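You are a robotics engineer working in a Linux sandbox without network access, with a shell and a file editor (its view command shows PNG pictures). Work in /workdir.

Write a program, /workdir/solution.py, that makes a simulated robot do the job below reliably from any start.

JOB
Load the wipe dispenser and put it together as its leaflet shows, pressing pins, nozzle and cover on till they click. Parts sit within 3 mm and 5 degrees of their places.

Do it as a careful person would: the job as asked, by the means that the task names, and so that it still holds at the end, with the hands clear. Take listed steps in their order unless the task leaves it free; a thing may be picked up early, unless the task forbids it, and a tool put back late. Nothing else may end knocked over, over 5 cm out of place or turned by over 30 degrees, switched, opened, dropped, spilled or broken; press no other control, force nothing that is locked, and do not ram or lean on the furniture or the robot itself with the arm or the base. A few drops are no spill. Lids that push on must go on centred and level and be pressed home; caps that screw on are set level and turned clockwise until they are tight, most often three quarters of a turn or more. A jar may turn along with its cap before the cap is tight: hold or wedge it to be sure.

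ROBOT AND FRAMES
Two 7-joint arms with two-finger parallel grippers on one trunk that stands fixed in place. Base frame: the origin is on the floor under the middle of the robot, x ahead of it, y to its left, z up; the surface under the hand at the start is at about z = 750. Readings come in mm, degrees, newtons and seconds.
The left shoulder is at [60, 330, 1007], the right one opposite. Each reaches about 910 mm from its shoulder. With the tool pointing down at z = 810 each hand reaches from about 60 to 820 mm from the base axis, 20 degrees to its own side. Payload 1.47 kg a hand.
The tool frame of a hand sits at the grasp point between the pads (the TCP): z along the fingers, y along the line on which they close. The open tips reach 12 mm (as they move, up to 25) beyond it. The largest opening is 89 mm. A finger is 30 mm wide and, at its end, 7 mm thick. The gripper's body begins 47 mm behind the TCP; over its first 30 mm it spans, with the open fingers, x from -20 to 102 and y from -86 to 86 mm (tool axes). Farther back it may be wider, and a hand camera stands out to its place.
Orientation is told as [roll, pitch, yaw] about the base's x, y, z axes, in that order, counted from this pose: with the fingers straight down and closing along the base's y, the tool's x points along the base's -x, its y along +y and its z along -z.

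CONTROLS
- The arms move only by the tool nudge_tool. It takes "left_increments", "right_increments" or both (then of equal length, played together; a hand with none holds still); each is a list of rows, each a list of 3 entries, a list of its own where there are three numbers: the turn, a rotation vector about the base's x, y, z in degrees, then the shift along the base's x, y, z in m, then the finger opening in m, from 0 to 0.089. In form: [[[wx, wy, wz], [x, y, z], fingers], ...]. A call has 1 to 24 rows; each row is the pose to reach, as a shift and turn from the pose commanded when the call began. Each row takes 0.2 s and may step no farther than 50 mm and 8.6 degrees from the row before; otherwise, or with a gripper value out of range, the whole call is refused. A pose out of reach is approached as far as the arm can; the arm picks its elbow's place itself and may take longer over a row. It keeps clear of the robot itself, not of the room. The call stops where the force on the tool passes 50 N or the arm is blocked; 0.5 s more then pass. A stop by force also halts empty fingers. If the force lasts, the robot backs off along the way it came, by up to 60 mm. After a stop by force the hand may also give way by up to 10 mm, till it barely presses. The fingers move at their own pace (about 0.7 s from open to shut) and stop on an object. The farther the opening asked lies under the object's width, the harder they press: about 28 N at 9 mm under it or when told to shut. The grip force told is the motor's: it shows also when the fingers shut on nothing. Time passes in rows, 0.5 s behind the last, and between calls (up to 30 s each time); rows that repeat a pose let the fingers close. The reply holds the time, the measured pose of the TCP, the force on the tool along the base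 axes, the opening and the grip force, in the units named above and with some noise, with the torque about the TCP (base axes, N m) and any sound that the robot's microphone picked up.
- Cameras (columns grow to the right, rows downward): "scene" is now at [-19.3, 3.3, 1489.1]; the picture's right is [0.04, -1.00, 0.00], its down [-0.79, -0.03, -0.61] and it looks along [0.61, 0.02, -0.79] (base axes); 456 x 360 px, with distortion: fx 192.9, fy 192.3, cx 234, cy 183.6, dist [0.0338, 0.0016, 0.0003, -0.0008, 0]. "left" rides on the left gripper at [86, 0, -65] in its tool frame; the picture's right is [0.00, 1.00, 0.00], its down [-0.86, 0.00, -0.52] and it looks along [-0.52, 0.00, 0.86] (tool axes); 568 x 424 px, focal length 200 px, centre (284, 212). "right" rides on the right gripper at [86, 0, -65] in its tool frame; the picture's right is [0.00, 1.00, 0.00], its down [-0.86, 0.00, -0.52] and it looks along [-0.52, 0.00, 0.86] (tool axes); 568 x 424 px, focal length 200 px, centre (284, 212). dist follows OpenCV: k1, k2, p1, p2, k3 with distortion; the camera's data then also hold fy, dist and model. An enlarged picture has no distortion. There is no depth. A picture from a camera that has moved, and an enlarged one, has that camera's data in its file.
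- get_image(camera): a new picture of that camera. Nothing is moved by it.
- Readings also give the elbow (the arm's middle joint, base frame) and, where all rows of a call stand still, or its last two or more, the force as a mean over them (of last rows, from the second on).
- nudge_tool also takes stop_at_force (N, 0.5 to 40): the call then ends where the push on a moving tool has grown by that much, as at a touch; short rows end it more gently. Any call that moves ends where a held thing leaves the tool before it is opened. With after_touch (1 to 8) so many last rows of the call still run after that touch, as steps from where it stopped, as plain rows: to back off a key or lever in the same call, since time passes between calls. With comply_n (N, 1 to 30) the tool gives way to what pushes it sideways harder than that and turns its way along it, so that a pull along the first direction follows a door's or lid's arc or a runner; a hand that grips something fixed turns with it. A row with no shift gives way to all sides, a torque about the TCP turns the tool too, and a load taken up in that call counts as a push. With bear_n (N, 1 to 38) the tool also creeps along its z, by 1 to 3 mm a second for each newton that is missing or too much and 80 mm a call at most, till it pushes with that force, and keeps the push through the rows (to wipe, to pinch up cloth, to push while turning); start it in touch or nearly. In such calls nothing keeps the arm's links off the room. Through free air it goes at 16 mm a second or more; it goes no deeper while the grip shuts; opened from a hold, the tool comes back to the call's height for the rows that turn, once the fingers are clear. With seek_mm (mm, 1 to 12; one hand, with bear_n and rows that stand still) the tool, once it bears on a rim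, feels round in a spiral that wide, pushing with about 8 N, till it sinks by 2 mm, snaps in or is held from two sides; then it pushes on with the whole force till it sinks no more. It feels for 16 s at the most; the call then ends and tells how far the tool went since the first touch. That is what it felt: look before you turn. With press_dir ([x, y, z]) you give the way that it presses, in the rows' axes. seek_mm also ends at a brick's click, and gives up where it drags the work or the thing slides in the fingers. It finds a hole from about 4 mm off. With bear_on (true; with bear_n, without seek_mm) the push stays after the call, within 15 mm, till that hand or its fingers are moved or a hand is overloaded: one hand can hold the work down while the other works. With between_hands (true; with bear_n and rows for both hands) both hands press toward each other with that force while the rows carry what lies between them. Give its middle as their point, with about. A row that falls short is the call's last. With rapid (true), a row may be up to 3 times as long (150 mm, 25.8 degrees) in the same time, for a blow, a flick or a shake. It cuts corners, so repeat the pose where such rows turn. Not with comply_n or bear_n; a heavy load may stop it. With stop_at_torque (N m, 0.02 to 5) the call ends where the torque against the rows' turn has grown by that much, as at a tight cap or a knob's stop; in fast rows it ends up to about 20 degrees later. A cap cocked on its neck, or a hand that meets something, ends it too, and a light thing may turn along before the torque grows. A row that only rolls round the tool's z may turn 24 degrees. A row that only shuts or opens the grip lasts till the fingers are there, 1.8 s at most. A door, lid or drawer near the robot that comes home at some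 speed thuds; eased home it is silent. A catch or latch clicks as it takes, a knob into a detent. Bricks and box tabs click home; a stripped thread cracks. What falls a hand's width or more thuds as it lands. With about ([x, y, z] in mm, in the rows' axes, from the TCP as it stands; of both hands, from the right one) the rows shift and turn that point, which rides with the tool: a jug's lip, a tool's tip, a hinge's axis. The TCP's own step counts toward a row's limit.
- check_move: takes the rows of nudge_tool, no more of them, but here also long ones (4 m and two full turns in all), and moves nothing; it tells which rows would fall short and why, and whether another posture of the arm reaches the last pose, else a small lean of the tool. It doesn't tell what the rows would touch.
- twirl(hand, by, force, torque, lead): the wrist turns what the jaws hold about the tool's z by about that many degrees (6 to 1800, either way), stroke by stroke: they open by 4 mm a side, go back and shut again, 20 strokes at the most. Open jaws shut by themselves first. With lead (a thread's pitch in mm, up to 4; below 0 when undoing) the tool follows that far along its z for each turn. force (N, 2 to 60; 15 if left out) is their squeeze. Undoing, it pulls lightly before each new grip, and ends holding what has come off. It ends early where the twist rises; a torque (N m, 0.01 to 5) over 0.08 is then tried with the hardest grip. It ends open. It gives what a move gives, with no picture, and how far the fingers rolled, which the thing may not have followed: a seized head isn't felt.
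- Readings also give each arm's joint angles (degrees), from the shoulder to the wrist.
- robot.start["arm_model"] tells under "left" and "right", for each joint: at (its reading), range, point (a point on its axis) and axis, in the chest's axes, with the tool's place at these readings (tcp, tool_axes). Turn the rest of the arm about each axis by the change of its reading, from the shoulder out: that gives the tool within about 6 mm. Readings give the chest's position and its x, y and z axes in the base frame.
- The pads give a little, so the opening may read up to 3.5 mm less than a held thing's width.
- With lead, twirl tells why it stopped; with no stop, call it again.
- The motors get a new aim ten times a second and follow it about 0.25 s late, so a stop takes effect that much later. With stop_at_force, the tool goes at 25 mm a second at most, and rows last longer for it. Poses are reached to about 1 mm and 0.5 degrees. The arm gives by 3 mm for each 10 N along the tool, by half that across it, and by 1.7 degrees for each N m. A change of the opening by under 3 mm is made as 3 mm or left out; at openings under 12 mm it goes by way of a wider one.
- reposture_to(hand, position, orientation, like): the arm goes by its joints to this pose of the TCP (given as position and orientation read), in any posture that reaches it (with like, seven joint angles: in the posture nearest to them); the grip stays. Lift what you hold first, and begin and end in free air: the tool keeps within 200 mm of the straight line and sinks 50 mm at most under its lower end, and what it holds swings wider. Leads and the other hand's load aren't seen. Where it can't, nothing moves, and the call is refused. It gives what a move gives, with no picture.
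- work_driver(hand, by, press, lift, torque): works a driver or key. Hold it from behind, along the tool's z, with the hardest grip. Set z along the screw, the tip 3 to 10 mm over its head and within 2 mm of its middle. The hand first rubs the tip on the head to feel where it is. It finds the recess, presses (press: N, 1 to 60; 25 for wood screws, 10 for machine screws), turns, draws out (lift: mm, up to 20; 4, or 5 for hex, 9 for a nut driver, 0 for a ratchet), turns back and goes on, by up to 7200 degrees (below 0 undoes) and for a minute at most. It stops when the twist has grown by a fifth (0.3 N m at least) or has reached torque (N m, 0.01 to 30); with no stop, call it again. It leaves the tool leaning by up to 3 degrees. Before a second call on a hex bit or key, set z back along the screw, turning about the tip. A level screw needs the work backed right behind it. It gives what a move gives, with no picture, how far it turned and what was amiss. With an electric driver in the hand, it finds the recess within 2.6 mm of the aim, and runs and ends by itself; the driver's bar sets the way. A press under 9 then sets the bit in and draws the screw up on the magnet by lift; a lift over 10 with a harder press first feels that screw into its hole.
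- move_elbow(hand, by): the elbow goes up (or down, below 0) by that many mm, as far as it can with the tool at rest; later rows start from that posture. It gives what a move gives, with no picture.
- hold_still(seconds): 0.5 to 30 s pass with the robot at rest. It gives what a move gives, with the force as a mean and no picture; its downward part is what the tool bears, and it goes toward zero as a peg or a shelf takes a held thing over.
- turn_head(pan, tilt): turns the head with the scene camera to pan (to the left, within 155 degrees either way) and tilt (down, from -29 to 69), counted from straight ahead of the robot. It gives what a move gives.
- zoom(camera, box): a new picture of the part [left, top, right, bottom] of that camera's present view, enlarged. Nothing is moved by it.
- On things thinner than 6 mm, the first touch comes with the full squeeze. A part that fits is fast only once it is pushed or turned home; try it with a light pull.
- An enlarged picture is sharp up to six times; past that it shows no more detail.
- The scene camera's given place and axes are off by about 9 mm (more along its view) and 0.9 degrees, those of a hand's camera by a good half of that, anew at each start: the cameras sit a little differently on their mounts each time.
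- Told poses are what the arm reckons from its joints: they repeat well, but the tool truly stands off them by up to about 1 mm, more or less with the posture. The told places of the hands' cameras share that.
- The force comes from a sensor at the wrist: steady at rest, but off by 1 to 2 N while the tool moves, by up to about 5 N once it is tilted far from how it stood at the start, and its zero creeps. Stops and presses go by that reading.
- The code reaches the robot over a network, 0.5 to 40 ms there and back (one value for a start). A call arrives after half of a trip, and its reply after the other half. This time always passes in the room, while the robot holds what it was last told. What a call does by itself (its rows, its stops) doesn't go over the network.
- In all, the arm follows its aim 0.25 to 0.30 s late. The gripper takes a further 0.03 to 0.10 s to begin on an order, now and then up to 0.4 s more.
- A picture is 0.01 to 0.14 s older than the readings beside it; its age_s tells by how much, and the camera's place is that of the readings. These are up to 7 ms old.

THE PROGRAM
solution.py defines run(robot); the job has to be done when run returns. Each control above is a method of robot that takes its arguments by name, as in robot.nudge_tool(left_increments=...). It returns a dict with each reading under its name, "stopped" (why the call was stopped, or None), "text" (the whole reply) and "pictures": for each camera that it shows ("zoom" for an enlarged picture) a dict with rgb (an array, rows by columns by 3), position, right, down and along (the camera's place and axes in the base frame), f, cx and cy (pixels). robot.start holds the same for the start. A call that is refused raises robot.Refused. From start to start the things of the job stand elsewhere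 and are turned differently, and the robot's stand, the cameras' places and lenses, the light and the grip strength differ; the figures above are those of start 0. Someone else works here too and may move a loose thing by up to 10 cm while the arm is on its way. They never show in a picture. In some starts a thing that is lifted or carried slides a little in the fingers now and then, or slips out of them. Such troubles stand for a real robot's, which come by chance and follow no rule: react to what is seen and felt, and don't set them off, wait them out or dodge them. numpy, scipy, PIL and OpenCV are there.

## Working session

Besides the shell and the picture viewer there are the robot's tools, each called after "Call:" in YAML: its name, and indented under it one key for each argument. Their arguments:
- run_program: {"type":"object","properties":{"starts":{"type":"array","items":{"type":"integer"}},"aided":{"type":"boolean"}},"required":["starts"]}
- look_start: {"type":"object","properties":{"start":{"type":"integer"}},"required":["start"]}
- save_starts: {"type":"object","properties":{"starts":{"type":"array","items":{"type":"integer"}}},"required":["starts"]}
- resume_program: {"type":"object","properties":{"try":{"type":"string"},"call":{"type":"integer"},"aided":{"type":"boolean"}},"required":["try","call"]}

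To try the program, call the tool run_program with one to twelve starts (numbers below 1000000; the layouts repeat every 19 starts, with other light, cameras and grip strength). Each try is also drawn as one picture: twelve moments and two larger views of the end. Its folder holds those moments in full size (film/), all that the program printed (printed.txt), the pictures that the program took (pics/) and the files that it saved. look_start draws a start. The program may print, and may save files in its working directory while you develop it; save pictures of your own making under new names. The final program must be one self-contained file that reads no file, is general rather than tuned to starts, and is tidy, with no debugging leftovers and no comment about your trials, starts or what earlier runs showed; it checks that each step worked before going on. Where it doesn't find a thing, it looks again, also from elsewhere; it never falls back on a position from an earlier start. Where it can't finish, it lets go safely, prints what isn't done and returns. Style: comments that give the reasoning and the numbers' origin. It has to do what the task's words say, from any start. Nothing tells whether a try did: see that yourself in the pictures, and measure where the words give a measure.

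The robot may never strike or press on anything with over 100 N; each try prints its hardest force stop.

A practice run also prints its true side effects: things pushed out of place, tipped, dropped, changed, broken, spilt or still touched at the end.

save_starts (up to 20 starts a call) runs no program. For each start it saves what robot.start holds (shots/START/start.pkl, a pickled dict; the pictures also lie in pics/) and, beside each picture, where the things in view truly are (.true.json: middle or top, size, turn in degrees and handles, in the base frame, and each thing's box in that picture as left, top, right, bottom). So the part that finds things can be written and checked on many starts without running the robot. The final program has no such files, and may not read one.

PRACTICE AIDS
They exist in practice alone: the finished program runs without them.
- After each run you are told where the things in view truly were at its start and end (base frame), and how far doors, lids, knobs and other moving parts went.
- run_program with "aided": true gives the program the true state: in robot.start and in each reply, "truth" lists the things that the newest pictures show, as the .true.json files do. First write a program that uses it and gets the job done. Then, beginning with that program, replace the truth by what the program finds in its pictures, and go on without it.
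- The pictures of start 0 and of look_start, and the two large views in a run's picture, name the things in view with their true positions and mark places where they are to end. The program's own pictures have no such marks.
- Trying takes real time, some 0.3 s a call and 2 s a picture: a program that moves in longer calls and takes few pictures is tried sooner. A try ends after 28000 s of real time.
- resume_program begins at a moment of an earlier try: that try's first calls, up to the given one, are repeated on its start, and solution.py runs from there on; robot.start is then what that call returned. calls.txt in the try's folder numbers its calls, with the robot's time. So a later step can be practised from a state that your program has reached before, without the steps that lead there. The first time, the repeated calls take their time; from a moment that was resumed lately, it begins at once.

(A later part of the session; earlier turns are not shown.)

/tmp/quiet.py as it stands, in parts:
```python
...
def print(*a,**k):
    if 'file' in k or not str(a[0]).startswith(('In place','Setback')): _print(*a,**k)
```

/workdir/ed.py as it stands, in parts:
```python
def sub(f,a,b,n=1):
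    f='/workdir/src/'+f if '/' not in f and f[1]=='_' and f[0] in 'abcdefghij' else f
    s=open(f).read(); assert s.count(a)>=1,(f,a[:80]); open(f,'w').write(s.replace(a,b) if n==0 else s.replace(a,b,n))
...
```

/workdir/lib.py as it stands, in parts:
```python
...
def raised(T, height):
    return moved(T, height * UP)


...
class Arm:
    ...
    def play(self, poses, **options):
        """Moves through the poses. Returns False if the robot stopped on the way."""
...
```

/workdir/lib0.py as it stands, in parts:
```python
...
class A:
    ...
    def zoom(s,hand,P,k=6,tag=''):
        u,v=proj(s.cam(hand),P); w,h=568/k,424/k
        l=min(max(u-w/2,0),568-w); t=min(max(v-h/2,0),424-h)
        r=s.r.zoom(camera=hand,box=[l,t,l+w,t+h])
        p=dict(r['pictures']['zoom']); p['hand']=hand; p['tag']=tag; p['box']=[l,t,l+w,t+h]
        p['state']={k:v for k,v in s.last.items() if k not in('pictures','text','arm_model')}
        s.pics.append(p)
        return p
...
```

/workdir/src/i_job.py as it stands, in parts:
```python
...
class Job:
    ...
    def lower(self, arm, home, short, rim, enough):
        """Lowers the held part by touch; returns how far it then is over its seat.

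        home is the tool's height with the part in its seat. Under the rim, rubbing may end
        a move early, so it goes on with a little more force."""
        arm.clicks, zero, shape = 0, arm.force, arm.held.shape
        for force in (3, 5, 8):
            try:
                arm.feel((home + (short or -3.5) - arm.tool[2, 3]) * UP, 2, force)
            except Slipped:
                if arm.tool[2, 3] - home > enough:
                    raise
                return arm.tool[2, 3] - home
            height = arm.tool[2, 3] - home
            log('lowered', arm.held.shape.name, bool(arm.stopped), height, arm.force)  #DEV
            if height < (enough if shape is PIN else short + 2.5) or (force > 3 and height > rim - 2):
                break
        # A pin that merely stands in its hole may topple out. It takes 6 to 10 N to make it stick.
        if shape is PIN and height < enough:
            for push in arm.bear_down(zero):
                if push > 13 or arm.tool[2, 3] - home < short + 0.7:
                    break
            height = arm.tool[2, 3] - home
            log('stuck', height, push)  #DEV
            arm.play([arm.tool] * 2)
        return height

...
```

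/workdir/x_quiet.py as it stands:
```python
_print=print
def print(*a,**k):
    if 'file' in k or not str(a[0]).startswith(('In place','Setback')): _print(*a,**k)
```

View /workdir/pics/m1.png

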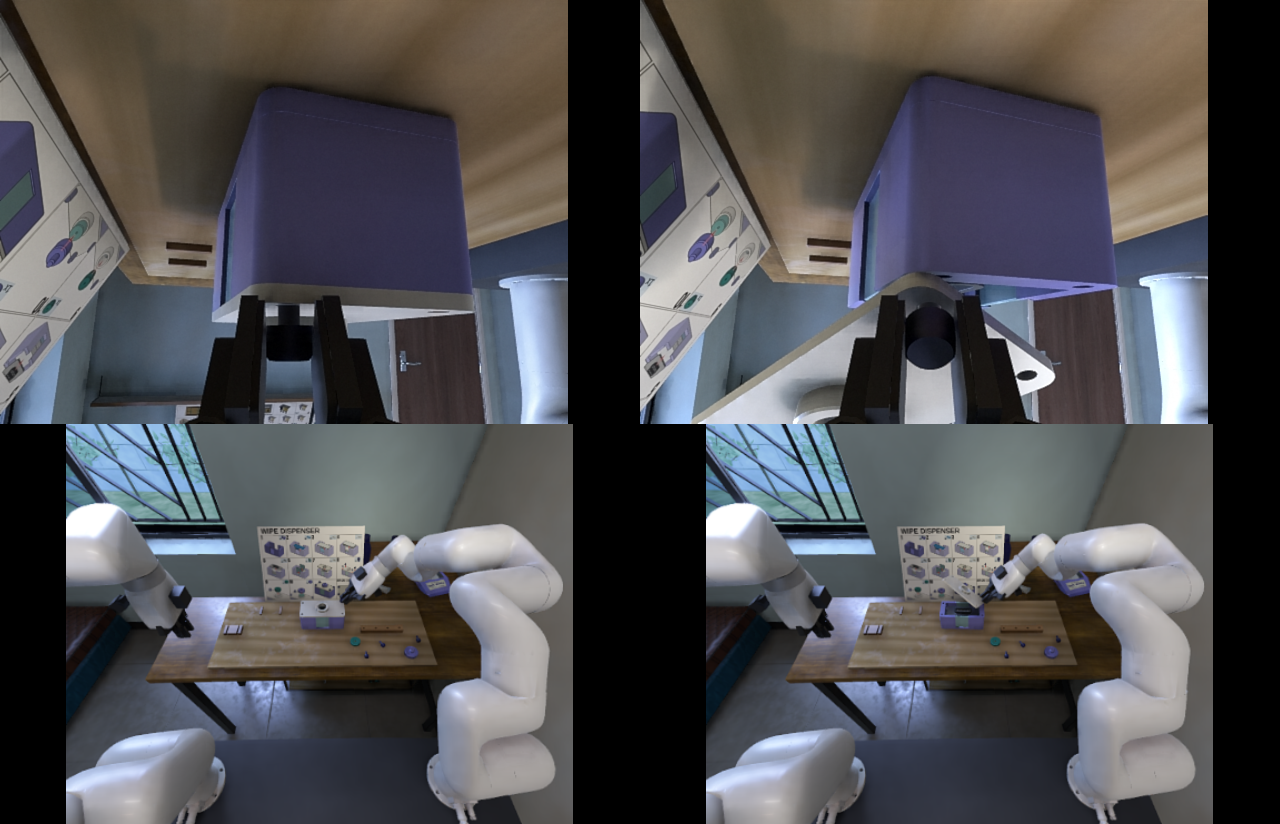

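```bash
cd /workdir; cat > solution.py <<'E'
import numpy as np
def run(robot):
    s=robot.start
    print(s['right_position'],s['right_orientation'],s['right_wrist_force'])
    def show(r): print(r['time_s'],r['right_position'],r['right_orientation'],r['right_wrist_force'],r['right_ft_torque'],r['right_grip_width'],r['stopped'], 'heard' in r['text'])
    for i in range(7):
        r=robot.nudge_tool(right_increments=[[[0,0,0],[0,0,0.001],0.0]]*3); show(r)
    robot.zoom(camera='right',box=[134,80,434,304])
E
```

```text
(no output)
```

Call:
resume_program:
  try: "053_start183"
  call: 282

```text
start 183: the program ran to its end; ended at 435 s after 8 calls; force stops 0; side effects: none; picture: runs/058_start183/film.png
truly, at the start (base frame, mm): moisture pad middle [660.0, 225.0, 775.0], turned -90.0 degrees; wipe refill middle [529.0, 148.0, 770.0], turned 9.0 degrees; wipe refill middle [451.0, 258.0, 770.0], turned 8.0 degrees; weight plate middle [414.0, 14.0, 769.0], turned -121.0 degrees; side window middle [555.0, 376.0, 792.0], turned 0.0 degrees; side window middle [555.0, 336.0, 792.0], turned 0.0 degrees; dispenser lid middle [669.0, -269.0, 770.0], turned 167.0 degrees; corner pin middle [502.0, -344.0, 770.0], turned 1.0 degrees; corner pin middle [435.0, -144.0, 770.0], turned -3.0 degrees; corner pin middle [405.0, -84.0, 770.0], turned -38.0 degrees; corner pin middle [480.0, -207.0, 770.0], turned 27.0 degrees; nozzle middle [490.0, -111.0, 770.0], turned -31.0 degrees; nozzle cover middle [443.0, -308.0, 775.0], turned -115.0 degrees; dispenser case middle [600.0, 10.0, 798.0], turned -90.0 degrees; dispenser parts board middle [555.0, 10.0, 764.0], turned -90.0 degrees; dispenser leaflet middle [821.0, 50.0, 883.0], turned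 -90.0 degrees
truly, at the end (base frame, mm): side window middle [563.0, 10.0, 804.0], turned -91.0 degrees; side window middle [636.0, 9.0, 804.0], turned -91.0 degrees; dispenser lid middle [599.0, 9.0, 839.0], turned -91.0 degrees; corner pin middle [435.0, -147.0, 770.0], turned -92.0 degrees; corner pin middle [627.0, -66.0, 850.0], turned -65.0 degrees; corner pin middle [481.0, -209.0, 770.0], turned -62.0 degrees; nozzle middle [490.0, -111.0, 770.0], turned -31.0 degrees; nozzle cover middle [443.0, -308.0, 775.0], turned -115.0 degrees; dispenser case middle [599.0, 10.0, 798.0], turned -91.0 degrees; dispenser parts board middle [555.0, 10.0, 764.0], turned -90.0 degrees; dispenser leaflet middle [821.0, 50.0, 883.0], turned -90.0 degrees; wet wipe middle [828.0, -236.0, 759.0], its own corners [[840.0, -217.0, 756.0], [875.0, -195.0, 753.0], [780.0, -283.0, 773.0], [788.0, -295.0, 750.0]], 27% lying open; navy bottle middle [963.0, -187.0, 834.0], turned -98.0 degrees; navy bottle lid middle [962.0, -187.0, 922.0], turned to -0.0 degrees (shut 0.0, open 150.0); navy bottle middle [945.0, -316.0, 834.0], turned -86.0 degrees; navy bottle lid middle [945.0, -316.0, 922.0], turned to -0.0 degrees (shut 0.0, open 150.0)
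truly, parts that move: navy bottle lid turns from 0 (shut) to 150 (open) degrees: -0 at the start, -0 to -0 on the way, -0 at the end; navy bottle lid turns from 0 (shut) to 150 (open) degrees: -0 at the start, -0 to -0 on the way, -0 at the end
[633.1, -85.6, 864.8] [-1.2, -45.4, 105.6] [0.3, 0.0, 4.9]
428.3 [633.1, -85.5, 864.8] [-1.1, -45.2, 105.5] [0.4, -0.6, 4.1] [0.09, -0.14, -0.13] 15.6 None False
429.4 [633.0, -85.5, 864.8] [-1.1, -45.2, 105.4] [1.8, 0.0, 2.6] [0.08, -0.18, -0.15] 15.6 None False
430.6 [632.8, -85.6, 864.8] [-1.1, -45.2, 105.4] [2.9, 1.3, 0.9] [0.08, -0.22, -0.17] 15.6 None False
431.7 [632.4, -85.8, 864.9] [-0.9, -45.0, 105.3] [2.5, 0.1, 0.0] [0.05, -0.19, -0.15] 15.6 None False
432.9 [631.4, -86.2, 865.3] [-0.6, -44.9, 105.2] [-0.2, -1.0, -3.2] [-0.05, -0.13, -0.09] 15.6 None False
434.0 [631.8, -86.1, 867.7] [-0.7, -44.9, 105.3] [-1.2, -1.9, -2.7] [-0.03, -0.11, -0.09] 15.6 None False
435.2 [631.9, -86.0, 870.6] [-0.8, -45.1, 105.4] [-2.0, -2.2, 2.0] [0.1, -0.02, -0.05] 15.6 None False
```

```bash
cd /workdir; cat > solution.py <<'E'
import numpy as np
from scipy.spatial.transform import Rotation as R
def run(robot):
    s=robot.start
    print(s['right_position'],s['right_orientation'],s['right_wrist_force'])
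    def show(r): print(r['time_s'],r['right_position'],r['right_orientation'],r['right_wrist_force'],r['right_ft_torque'],r['right_grip_width'],r['stopped'], 'heard' in r['text'])
    w=(R.from_euler('xyz',[-1.3,-45.5,105.6],degrees=True)*R.from_euler('xyz',[-0.6,-45.4,105.2],degrees=True).inv()).as_rotvec(degrees=True)
    print(w)
    show(robot.nudge_tool(right_increments=[[w.tolist(),[0.00127,0.00018,0.0033],0.0]]*2))
    robot.zoom(camera='right',box=[134,80,434,304])
    for i in range(4):
        show(robot.hold_still(seconds=0.5))
    robot.zoom(camera='right',box=[134,80,434,304])
E
```

```text
(no output)
```

Call:
resume_program:
  try: "053_start183"
  call: 282

```text
start 183: the program ran to its end; ended at 432 s after 7 calls; force stops 0; side effects: wd pin2 is still touched; wd lid does not stay where it was left; picture: runs/059_start183/film.png
truly, at the start (base frame, mm): moisture pad middle [660.0, 225.0, 775.0], turned -90.0 degrees; wipe refill middle [529.0, 148.0, 770.0], turned 9.0 degrees; wipe refill middle [451.0, 258.0, 770.0], turned 8.0 degrees; weight plate middle [414.0, 14.0, 769.0], turned -121.0 degrees; side window middle [555.0, 376.0, 792.0], turned 0.0 degrees; side window middle [555.0, 336.0, 792.0], turned 0.0 degrees; dispenser lid middle [669.0, -269.0, 770.0], turned 167.0 degrees; corner pin middle [502.0, -344.0, 770.0], turned 1.0 degrees; corner pin middle [435.0, -144.0, 770.0], turned -3.0 degrees; corner pin middle [405.0, -84.0, 770.0], turned -38.0 degrees; corner pin middle [480.0, -207.0, 770.0], turned 27.0 degrees; nozzle middle [490.0, -111.0, 770.0], turned -31.0 degrees; nozzle cover middle [443.0, -308.0, 775.0], turned -115.0 degrees; dispenser case middle [600.0, 10.0, 798.0], turned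 -90.0 degrees; dispenser parts board middle [555.0, 10.0, 764.0], turned -90.0 degrees; dispenser leaflet middle [821.0, 50.0, 883.0], turned -90.0 degrees
truly, at the end (base frame, mm): weight plate middle [602.0, 7.0, 823.0], turned -94.0 degrees; side window middle [564.0, 12.0, 804.0], turned -93.0 degrees; side window middle [637.0, 8.0, 804.0], turned -93.0 degrees; dispenser lid middle [653.0, 0.0, 876.0], turned -128.0 degrees; corner pin middle [435.0, -147.0, 770.0], turned -92.0 degrees; corner pin middle [631.0, -72.0, 846.0], turned -65.0 degrees; nozzle middle [490.0, -111.0, 771.0], turned -31.0 degrees; nozzle cover middle [443.0, -308.0, 775.0], turned -115.0 degrees; dispenser case middle [601.0, 10.0, 798.0], turned -93.0 degrees; dispenser parts board middle [555.0, 10.0, 764.0], turned -90.0 degrees; dispenser leaflet middle [821.0, 50.0, 883.0], turned -90.0 degrees; wet wipe middle [828.0, -236.0, 759.0], its own corners [[840.0, -217.0, 756.0], [875.0, -195.0, 753.0], [780.0, -283.0, 773.0], [788.0, -295.0, 750.0]], 27% lying open; navy bottle middle [963.0, -187.0, 834.0], turned -98.0 degrees; navy bottle lid middle [962.0, -187.0, 922.0], turned to -0.0 degrees (shut 0.0, open 150.0); navy bottle middle [945.0, -316.0, 834.0], turned -86.0 degrees; navy bottle lid middle [945.0, -316.0, 922.0], turned to -0.0 degrees (shut 0.0, open 150.0)
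truly, parts that move: navy bottle lid turns from 0 (shut) to 150 (open) degrees: -0 at the start, -0 to -0 on the way, -0 at the end; navy bottle lid turns from 0 (shut) to 150 (open) degrees: -0 at the start, -0 to -0 on the way, -0 at the end; navy bottle lid turns from 0 (shut) to 150 (open) degrees: -0 at the start, -0 to -0 on the way, -0 at the end
[633.1, -85.6, 864.8] [-1.2, -45.4, 105.6] [0.3, 0.0, 4.9]
[ 0.22681484 -0.44688368 -0.09884958]
428.1 [633.1, -85.6, 864.8] [-1.2, -45.3, 105.6] [0.3, -0.4, -0.6] [0.02, -0.15, -0.11] 15.6 None False
429.1 [633.1, -85.6, 865.7] [-1.1, -45.2, 105.5] [-0.6, -1.6, 0.7] [-0.04, -0.1, -0.1] 15.6 None False
430.1 [633.2, -85.6, 865.8] [-1.1, -45.2, 105.5] [-0.4, -1.4, 0.2] [-0.06, -0.07, -0.07] 15.6 None False
431.1 [633.2, -85.5, 865.8] [-1.1, -45.2, 105.6] [-0.3, -1.4, 0.0] [-0.04, -0.06, -0.06] 15.6 None False
432.1 [633.2, -85.5, 865.8] [-1.1, -45.2, 105.6] [-0.5, -1.3, -0.1] [-0.02, -0.08, -0.09] 15.6 None False
```

```bash
cd /workdir; cat > /tmp/pv.py <<'E'
import numpy as np
def run(robot):
    def show(r): print(r['time_s'],r['right_position'],r['right_orientation'],r['right_wrist_force'],r['right_ft_torque'],r['right_grip_width'],r['stopped'], 'heard' in r['text'])
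    show(robot.nudge_tool(right_increments=[[W,S,0.0]]*2))
    for i in range(2):
        show(robot.hold_still(seconds=0.5))
    show(robot.nudge_tool(right_increments=[[[0,0,0],[0,0,0],0.036]]*4))
    show(robot.nudge_tool(right_increments=[[[0,0,0],[0,0,0.014*k],0.036] for k in (1,2,3,4,5,5,5)]))
    robot.zoom(camera='right',box=[134,80,434,304])
E
(cat /tmp/pv.py; echo "W=[0.227,-0.447,-0.099]; S=[0.00127,0.00018,0.0013]") > solution.py
```

```text
(no output)
```

Call:
resume_program:
  try: "053_start183"
  call: 282

```text
start 183: the program ran to its end; ended at 434 s after 6 calls; force stops 0; side effects: none; picture: runs/060_start183/film.png
truly, at the start (base frame, mm): moisture pad middle [660.0, 225.0, 775.0], turned -90.0 degrees; wipe refill middle [529.0, 148.0, 770.0], turned 9.0 degrees; wipe refill middle [451.0, 258.0, 770.0], turned 8.0 degrees; weight plate middle [414.0, 14.0, 769.0], turned -121.0 degrees; side window middle [555.0, 376.0, 792.0], turned 0.0 degrees; side window middle [555.0, 336.0, 792.0], turned 0.0 degrees; dispenser lid middle [669.0, -269.0, 770.0], turned 167.0 degrees; corner pin middle [502.0, -344.0, 770.0], turned 1.0 degrees; corner pin middle [435.0, -144.0, 770.0], turned -3.0 degrees; corner pin middle [405.0, -84.0, 770.0], turned -38.0 degrees; corner pin middle [480.0, -207.0, 770.0], turned 27.0 degrees; nozzle middle [490.0, -111.0, 770.0], turned -31.0 degrees; nozzle cover middle [443.0, -308.0, 775.0], turned -115.0 degrees; dispenser case middle [600.0, 10.0, 798.0], turned -90.0 degrees; dispenser parts board middle [555.0, 10.0, 764.0], turned -90.0 degrees; dispenser leaflet middle [821.0, 50.0, 883.0], turned -90.0 degrees
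truly, at the end (base frame, mm): side window middle [563.0, 10.0, 804.0], turned -90.0 degrees; side window middle [637.0, 10.0, 804.0], turned -90.0 degrees; dispenser lid middle [600.0, 10.0, 839.0], turned -90.0 degrees; corner pin middle [435.0, -147.0, 770.0], turned -92.0 degrees; corner pin middle [629.0, -65.0, 844.0], turned -65.0 degrees; corner pin middle [481.0, -209.0, 770.0], turned -62.0 degrees; nozzle middle [490.0, -111.0, 770.0], turned -31.0 degrees; nozzle cover middle [443.0, -308.0, 775.0], turned -115.0 degrees; dispenser case middle [600.0, 10.0, 798.0], turned -90.0 degrees; dispenser parts board middle [555.0, 10.0, 764.0], turned -90.0 degrees; dispenser leaflet middle [821.0, 50.0, 883.0], turned -90.0 degrees; wet wipe middle [828.0, -236.0, 759.0], its own corners [[840.0, -217.0, 756.0], [875.0, -195.0, 753.0], [780.0, -283.0, 773.0], [788.0, -295.0, 750.0]], 27% lying open; navy bottle lid middle [962.0, -187.0, 922.0], turned to -0.0 degrees (shut 0.0, open 150.0); navy bottle middle [963.0, -187.0, 834.0], turned -98.0 degrees; navy bottle lid middle [945.0, -316.0, 922.0], turned to -0.0 degrees (shut 0.0, open 150.0); navy bottle middle [945.0, -316.0, 834.0], turned -86.0 degrees
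truly, parts that move: navy bottle lid turns from 0 (shut) to 150 (open) degrees: -0 at the start, -0 to -0 on the way, -0 at the end; navy bottle lid turns from 0 (shut) to 150 (open) degrees: -0 at the start, -0 to -0 on the way, -0 at the end
428.1 [633.1, -85.6, 864.7] [-1.3, -45.5, 105.7] [-1.1, -1.1, 3.4] [0.07, -0.08, -0.08] 15.6 None False
429.1 [633.1, -85.6, 864.7] [-1.3, -45.5, 105.7] [-1.1, -1.2, 3.3] [0.08, -0.09, -0.08] 15.6 None False
430.1 [633.1, -85.6, 864.7] [-1.3, -45.5, 105.7] [-0.9, -0.9, 3.2] [0.05, -0.07, -0.07] 15.6 None False
431.6 [633.2, -85.9, 863.7] [-1.3, -45.5, 105.7] [-1.1, -1.2, 0.2] [0.1, -0.13, -0.13] 35.6 None False
433.6 [633.2, -86.1, 933.7] [-1.3, -45.5, 105.7] [-0.6, -0.8, 0.5] [0.03, -0.09, -0.07] 35.6 None False
```

```bash
cd /workdir; (cat /tmp/pv.py; echo "W=[0.227,-0.447,-0.099]; S=[0.00127,0.00018,0.0025]") > solution.py; cat runs/060_start183/printed.txt >/dev/null
```

```text
(no output)
```

Call:
resume_program:
  try: "053_start183"
  call: 282

```text
start 183: the program ran to its end; ended at 434 s after 6 calls; force stops 0; side effects: none; picture: runs/061_start183/film.png
truly, at the start (base frame, mm): moisture pad middle [660.0, 225.0, 775.0], turned -90.0 degrees; wipe refill middle [529.0, 148.0, 770.0], turned 9.0 degrees; wipe refill middle [451.0, 258.0, 770.0], turned 8.0 degrees; weight plate middle [414.0, 14.0, 769.0], turned -121.0 degrees; side window middle [555.0, 376.0, 792.0], turned 0.0 degrees; side window middle [555.0, 336.0, 792.0], turned 0.0 degrees; dispenser lid middle [669.0, -269.0, 770.0], turned 167.0 degrees; corner pin middle [502.0, -344.0, 770.0], turned 1.0 degrees; corner pin middle [435.0, -144.0, 770.0], turned -3.0 degrees; corner pin middle [405.0, -84.0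, 770.0], turned -38.0 degrees; corner pin middle [480.0, -207.0, 770.0], turned 27.0 degrees; nozzle middle [490.0, -111.0, 770.0], turned -31.0 degrees; nozzle cover middle [443.0, -308.0, 775.0], turned -115.0 degrees; dispenser case middle [600.0, 10.0, 798.0], turned -90.0 degrees; dispenser parts board middle [555.0, 10.0, 764.0], turned -90.0 degrees; dispenser leaflet middle [821.0, 50.0, 883.0], turned -90.0 degrees
truly, at the end (base frame, mm): side window middle [563.0, 10.0, 804.0], turned -90.0 degrees; side window middle [637.0, 10.0, 804.0], turned -90.0 degrees; dispenser lid middle [600.0, 10.0, 839.0], turned -90.0 degrees; corner pin middle [435.0, -147.0, 770.0], turned -92.0 degrees; corner pin middle [629.0, -65.0, 844.0], turned -65.0 degrees; corner pin middle [481.0, -209.0, 770.0], turned -62.0 degrees; nozzle middle [490.0, -111.0, 770.0], turned -31.0 degrees; nozzle cover middle [443.0, -308.0, 775.0], turned -115.0 degrees; dispenser case middle [600.0, 10.0, 798.0], turned -90.0 degrees; dispenser parts board middle [555.0, 10.0, 764.0], turned -90.0 degrees; dispenser leaflet middle [821.0, 50.0, 883.0], turned -90.0 degrees; wet wipe middle [828.0, -236.0, 759.0], its own corners [[840.0, -217.0, 756.0], [875.0, -195.0, 753.0], [780.0, -283.0, 773.0], [788.0, -295.0, 750.0]], 27% lying open; navy bottle lid middle [962.0, -187.0, 922.0], turned to -0.0 degrees (shut 0.0, open 150.0); navy bottle middle [963.0, -187.0, 834.0], turned -98.0 degrees; navy bottle lid middle [945.0, -316.0, 922.0], turned to -0.0 degrees (shut 0.0, open 150.0); navy bottle middle [945.0, -316.0, 834.0], turned -86.0 degrees
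truly, parts that move: navy bottle lid turns from 0 (shut) to 150 (open) degrees: -0 at the start, -0 to -0 on the way, -0 at the end; navy bottle lid turns from 0 (shut) to 150 (open) degrees: -0 at the start, -0 to -0 on the way, -0 at the end
428.1 [633.1, -85.6, 864.7] [-1.2, -45.4, 105.6] [-0.4, -0.7, 1.3] [0.05, -0.12, -0.1] 15.6 None False
429.1 [633.1, -85.6, 864.7] [-1.2, -45.4, 105.6] [-0.6, -0.9, 0.9] [0.04, -0.12, -0.1] 15.6 None False
430.1 [633.1, -85.6, 864.7] [-1.2, -45.4, 105.6] [-0.6, -0.7, 0.7] [0.01, -0.1, -0.08] 15.6 None False
431.6 [633.1, -85.6, 864.7] [-1.2, -45.4, 105.6] [-1.1, -0.9, 0.5] [0.03, -0.13, -0.12] 35.6 None False
433.6 [633.4, -85.7, 935.1] [-1.2, -45.4, 105.6] [-0.7, -0.9, 0.4] [0.05, -0.11, -0.09] 35.6 None False
```

```bash
cd /workdir; python3 - <<'E'
from ed import *
sub('src/i_job.py',"""            arm.play([arm.tool] * 2)
        return height""","""            # It is let go under a last 2.5 N: the slightest pull on a pin that sticks can throw the lid.
            arm.play([raised(arm.tool, (arm.aim[2, 3] - arm.tool[2, 3]) * 2.5 / max(push, 2.5))] * 2)
        return height""")
E
python3 build.py dev x_run.py x_quiet.py; cp -r src src_v062; cat res.sh
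```

```text
2297 lines
#!/bin/bash
# res.sh RUN K [LAST] [extra.py] : build for resuming at state K; prints the call number
d=$(ls -d /workdir/runs/$1* | tail -1); cd /workdir
[ -f $d/state00.pkl ] || cp $(ls /workdir/runs/*_${d##*_}/state00.pkl | tail -1) $d/
echo "RESUME=('$d',$2); LAST=${3:-13}" > /tmp/res.py; python3 build.py dev x_run.py /tmp/res.py $4 >/dev/null
python3 -c "import pickle;print('$d',pickle.load(open('$d/state%02d.pkl'%$2,'rb'))['ncall'])"
```

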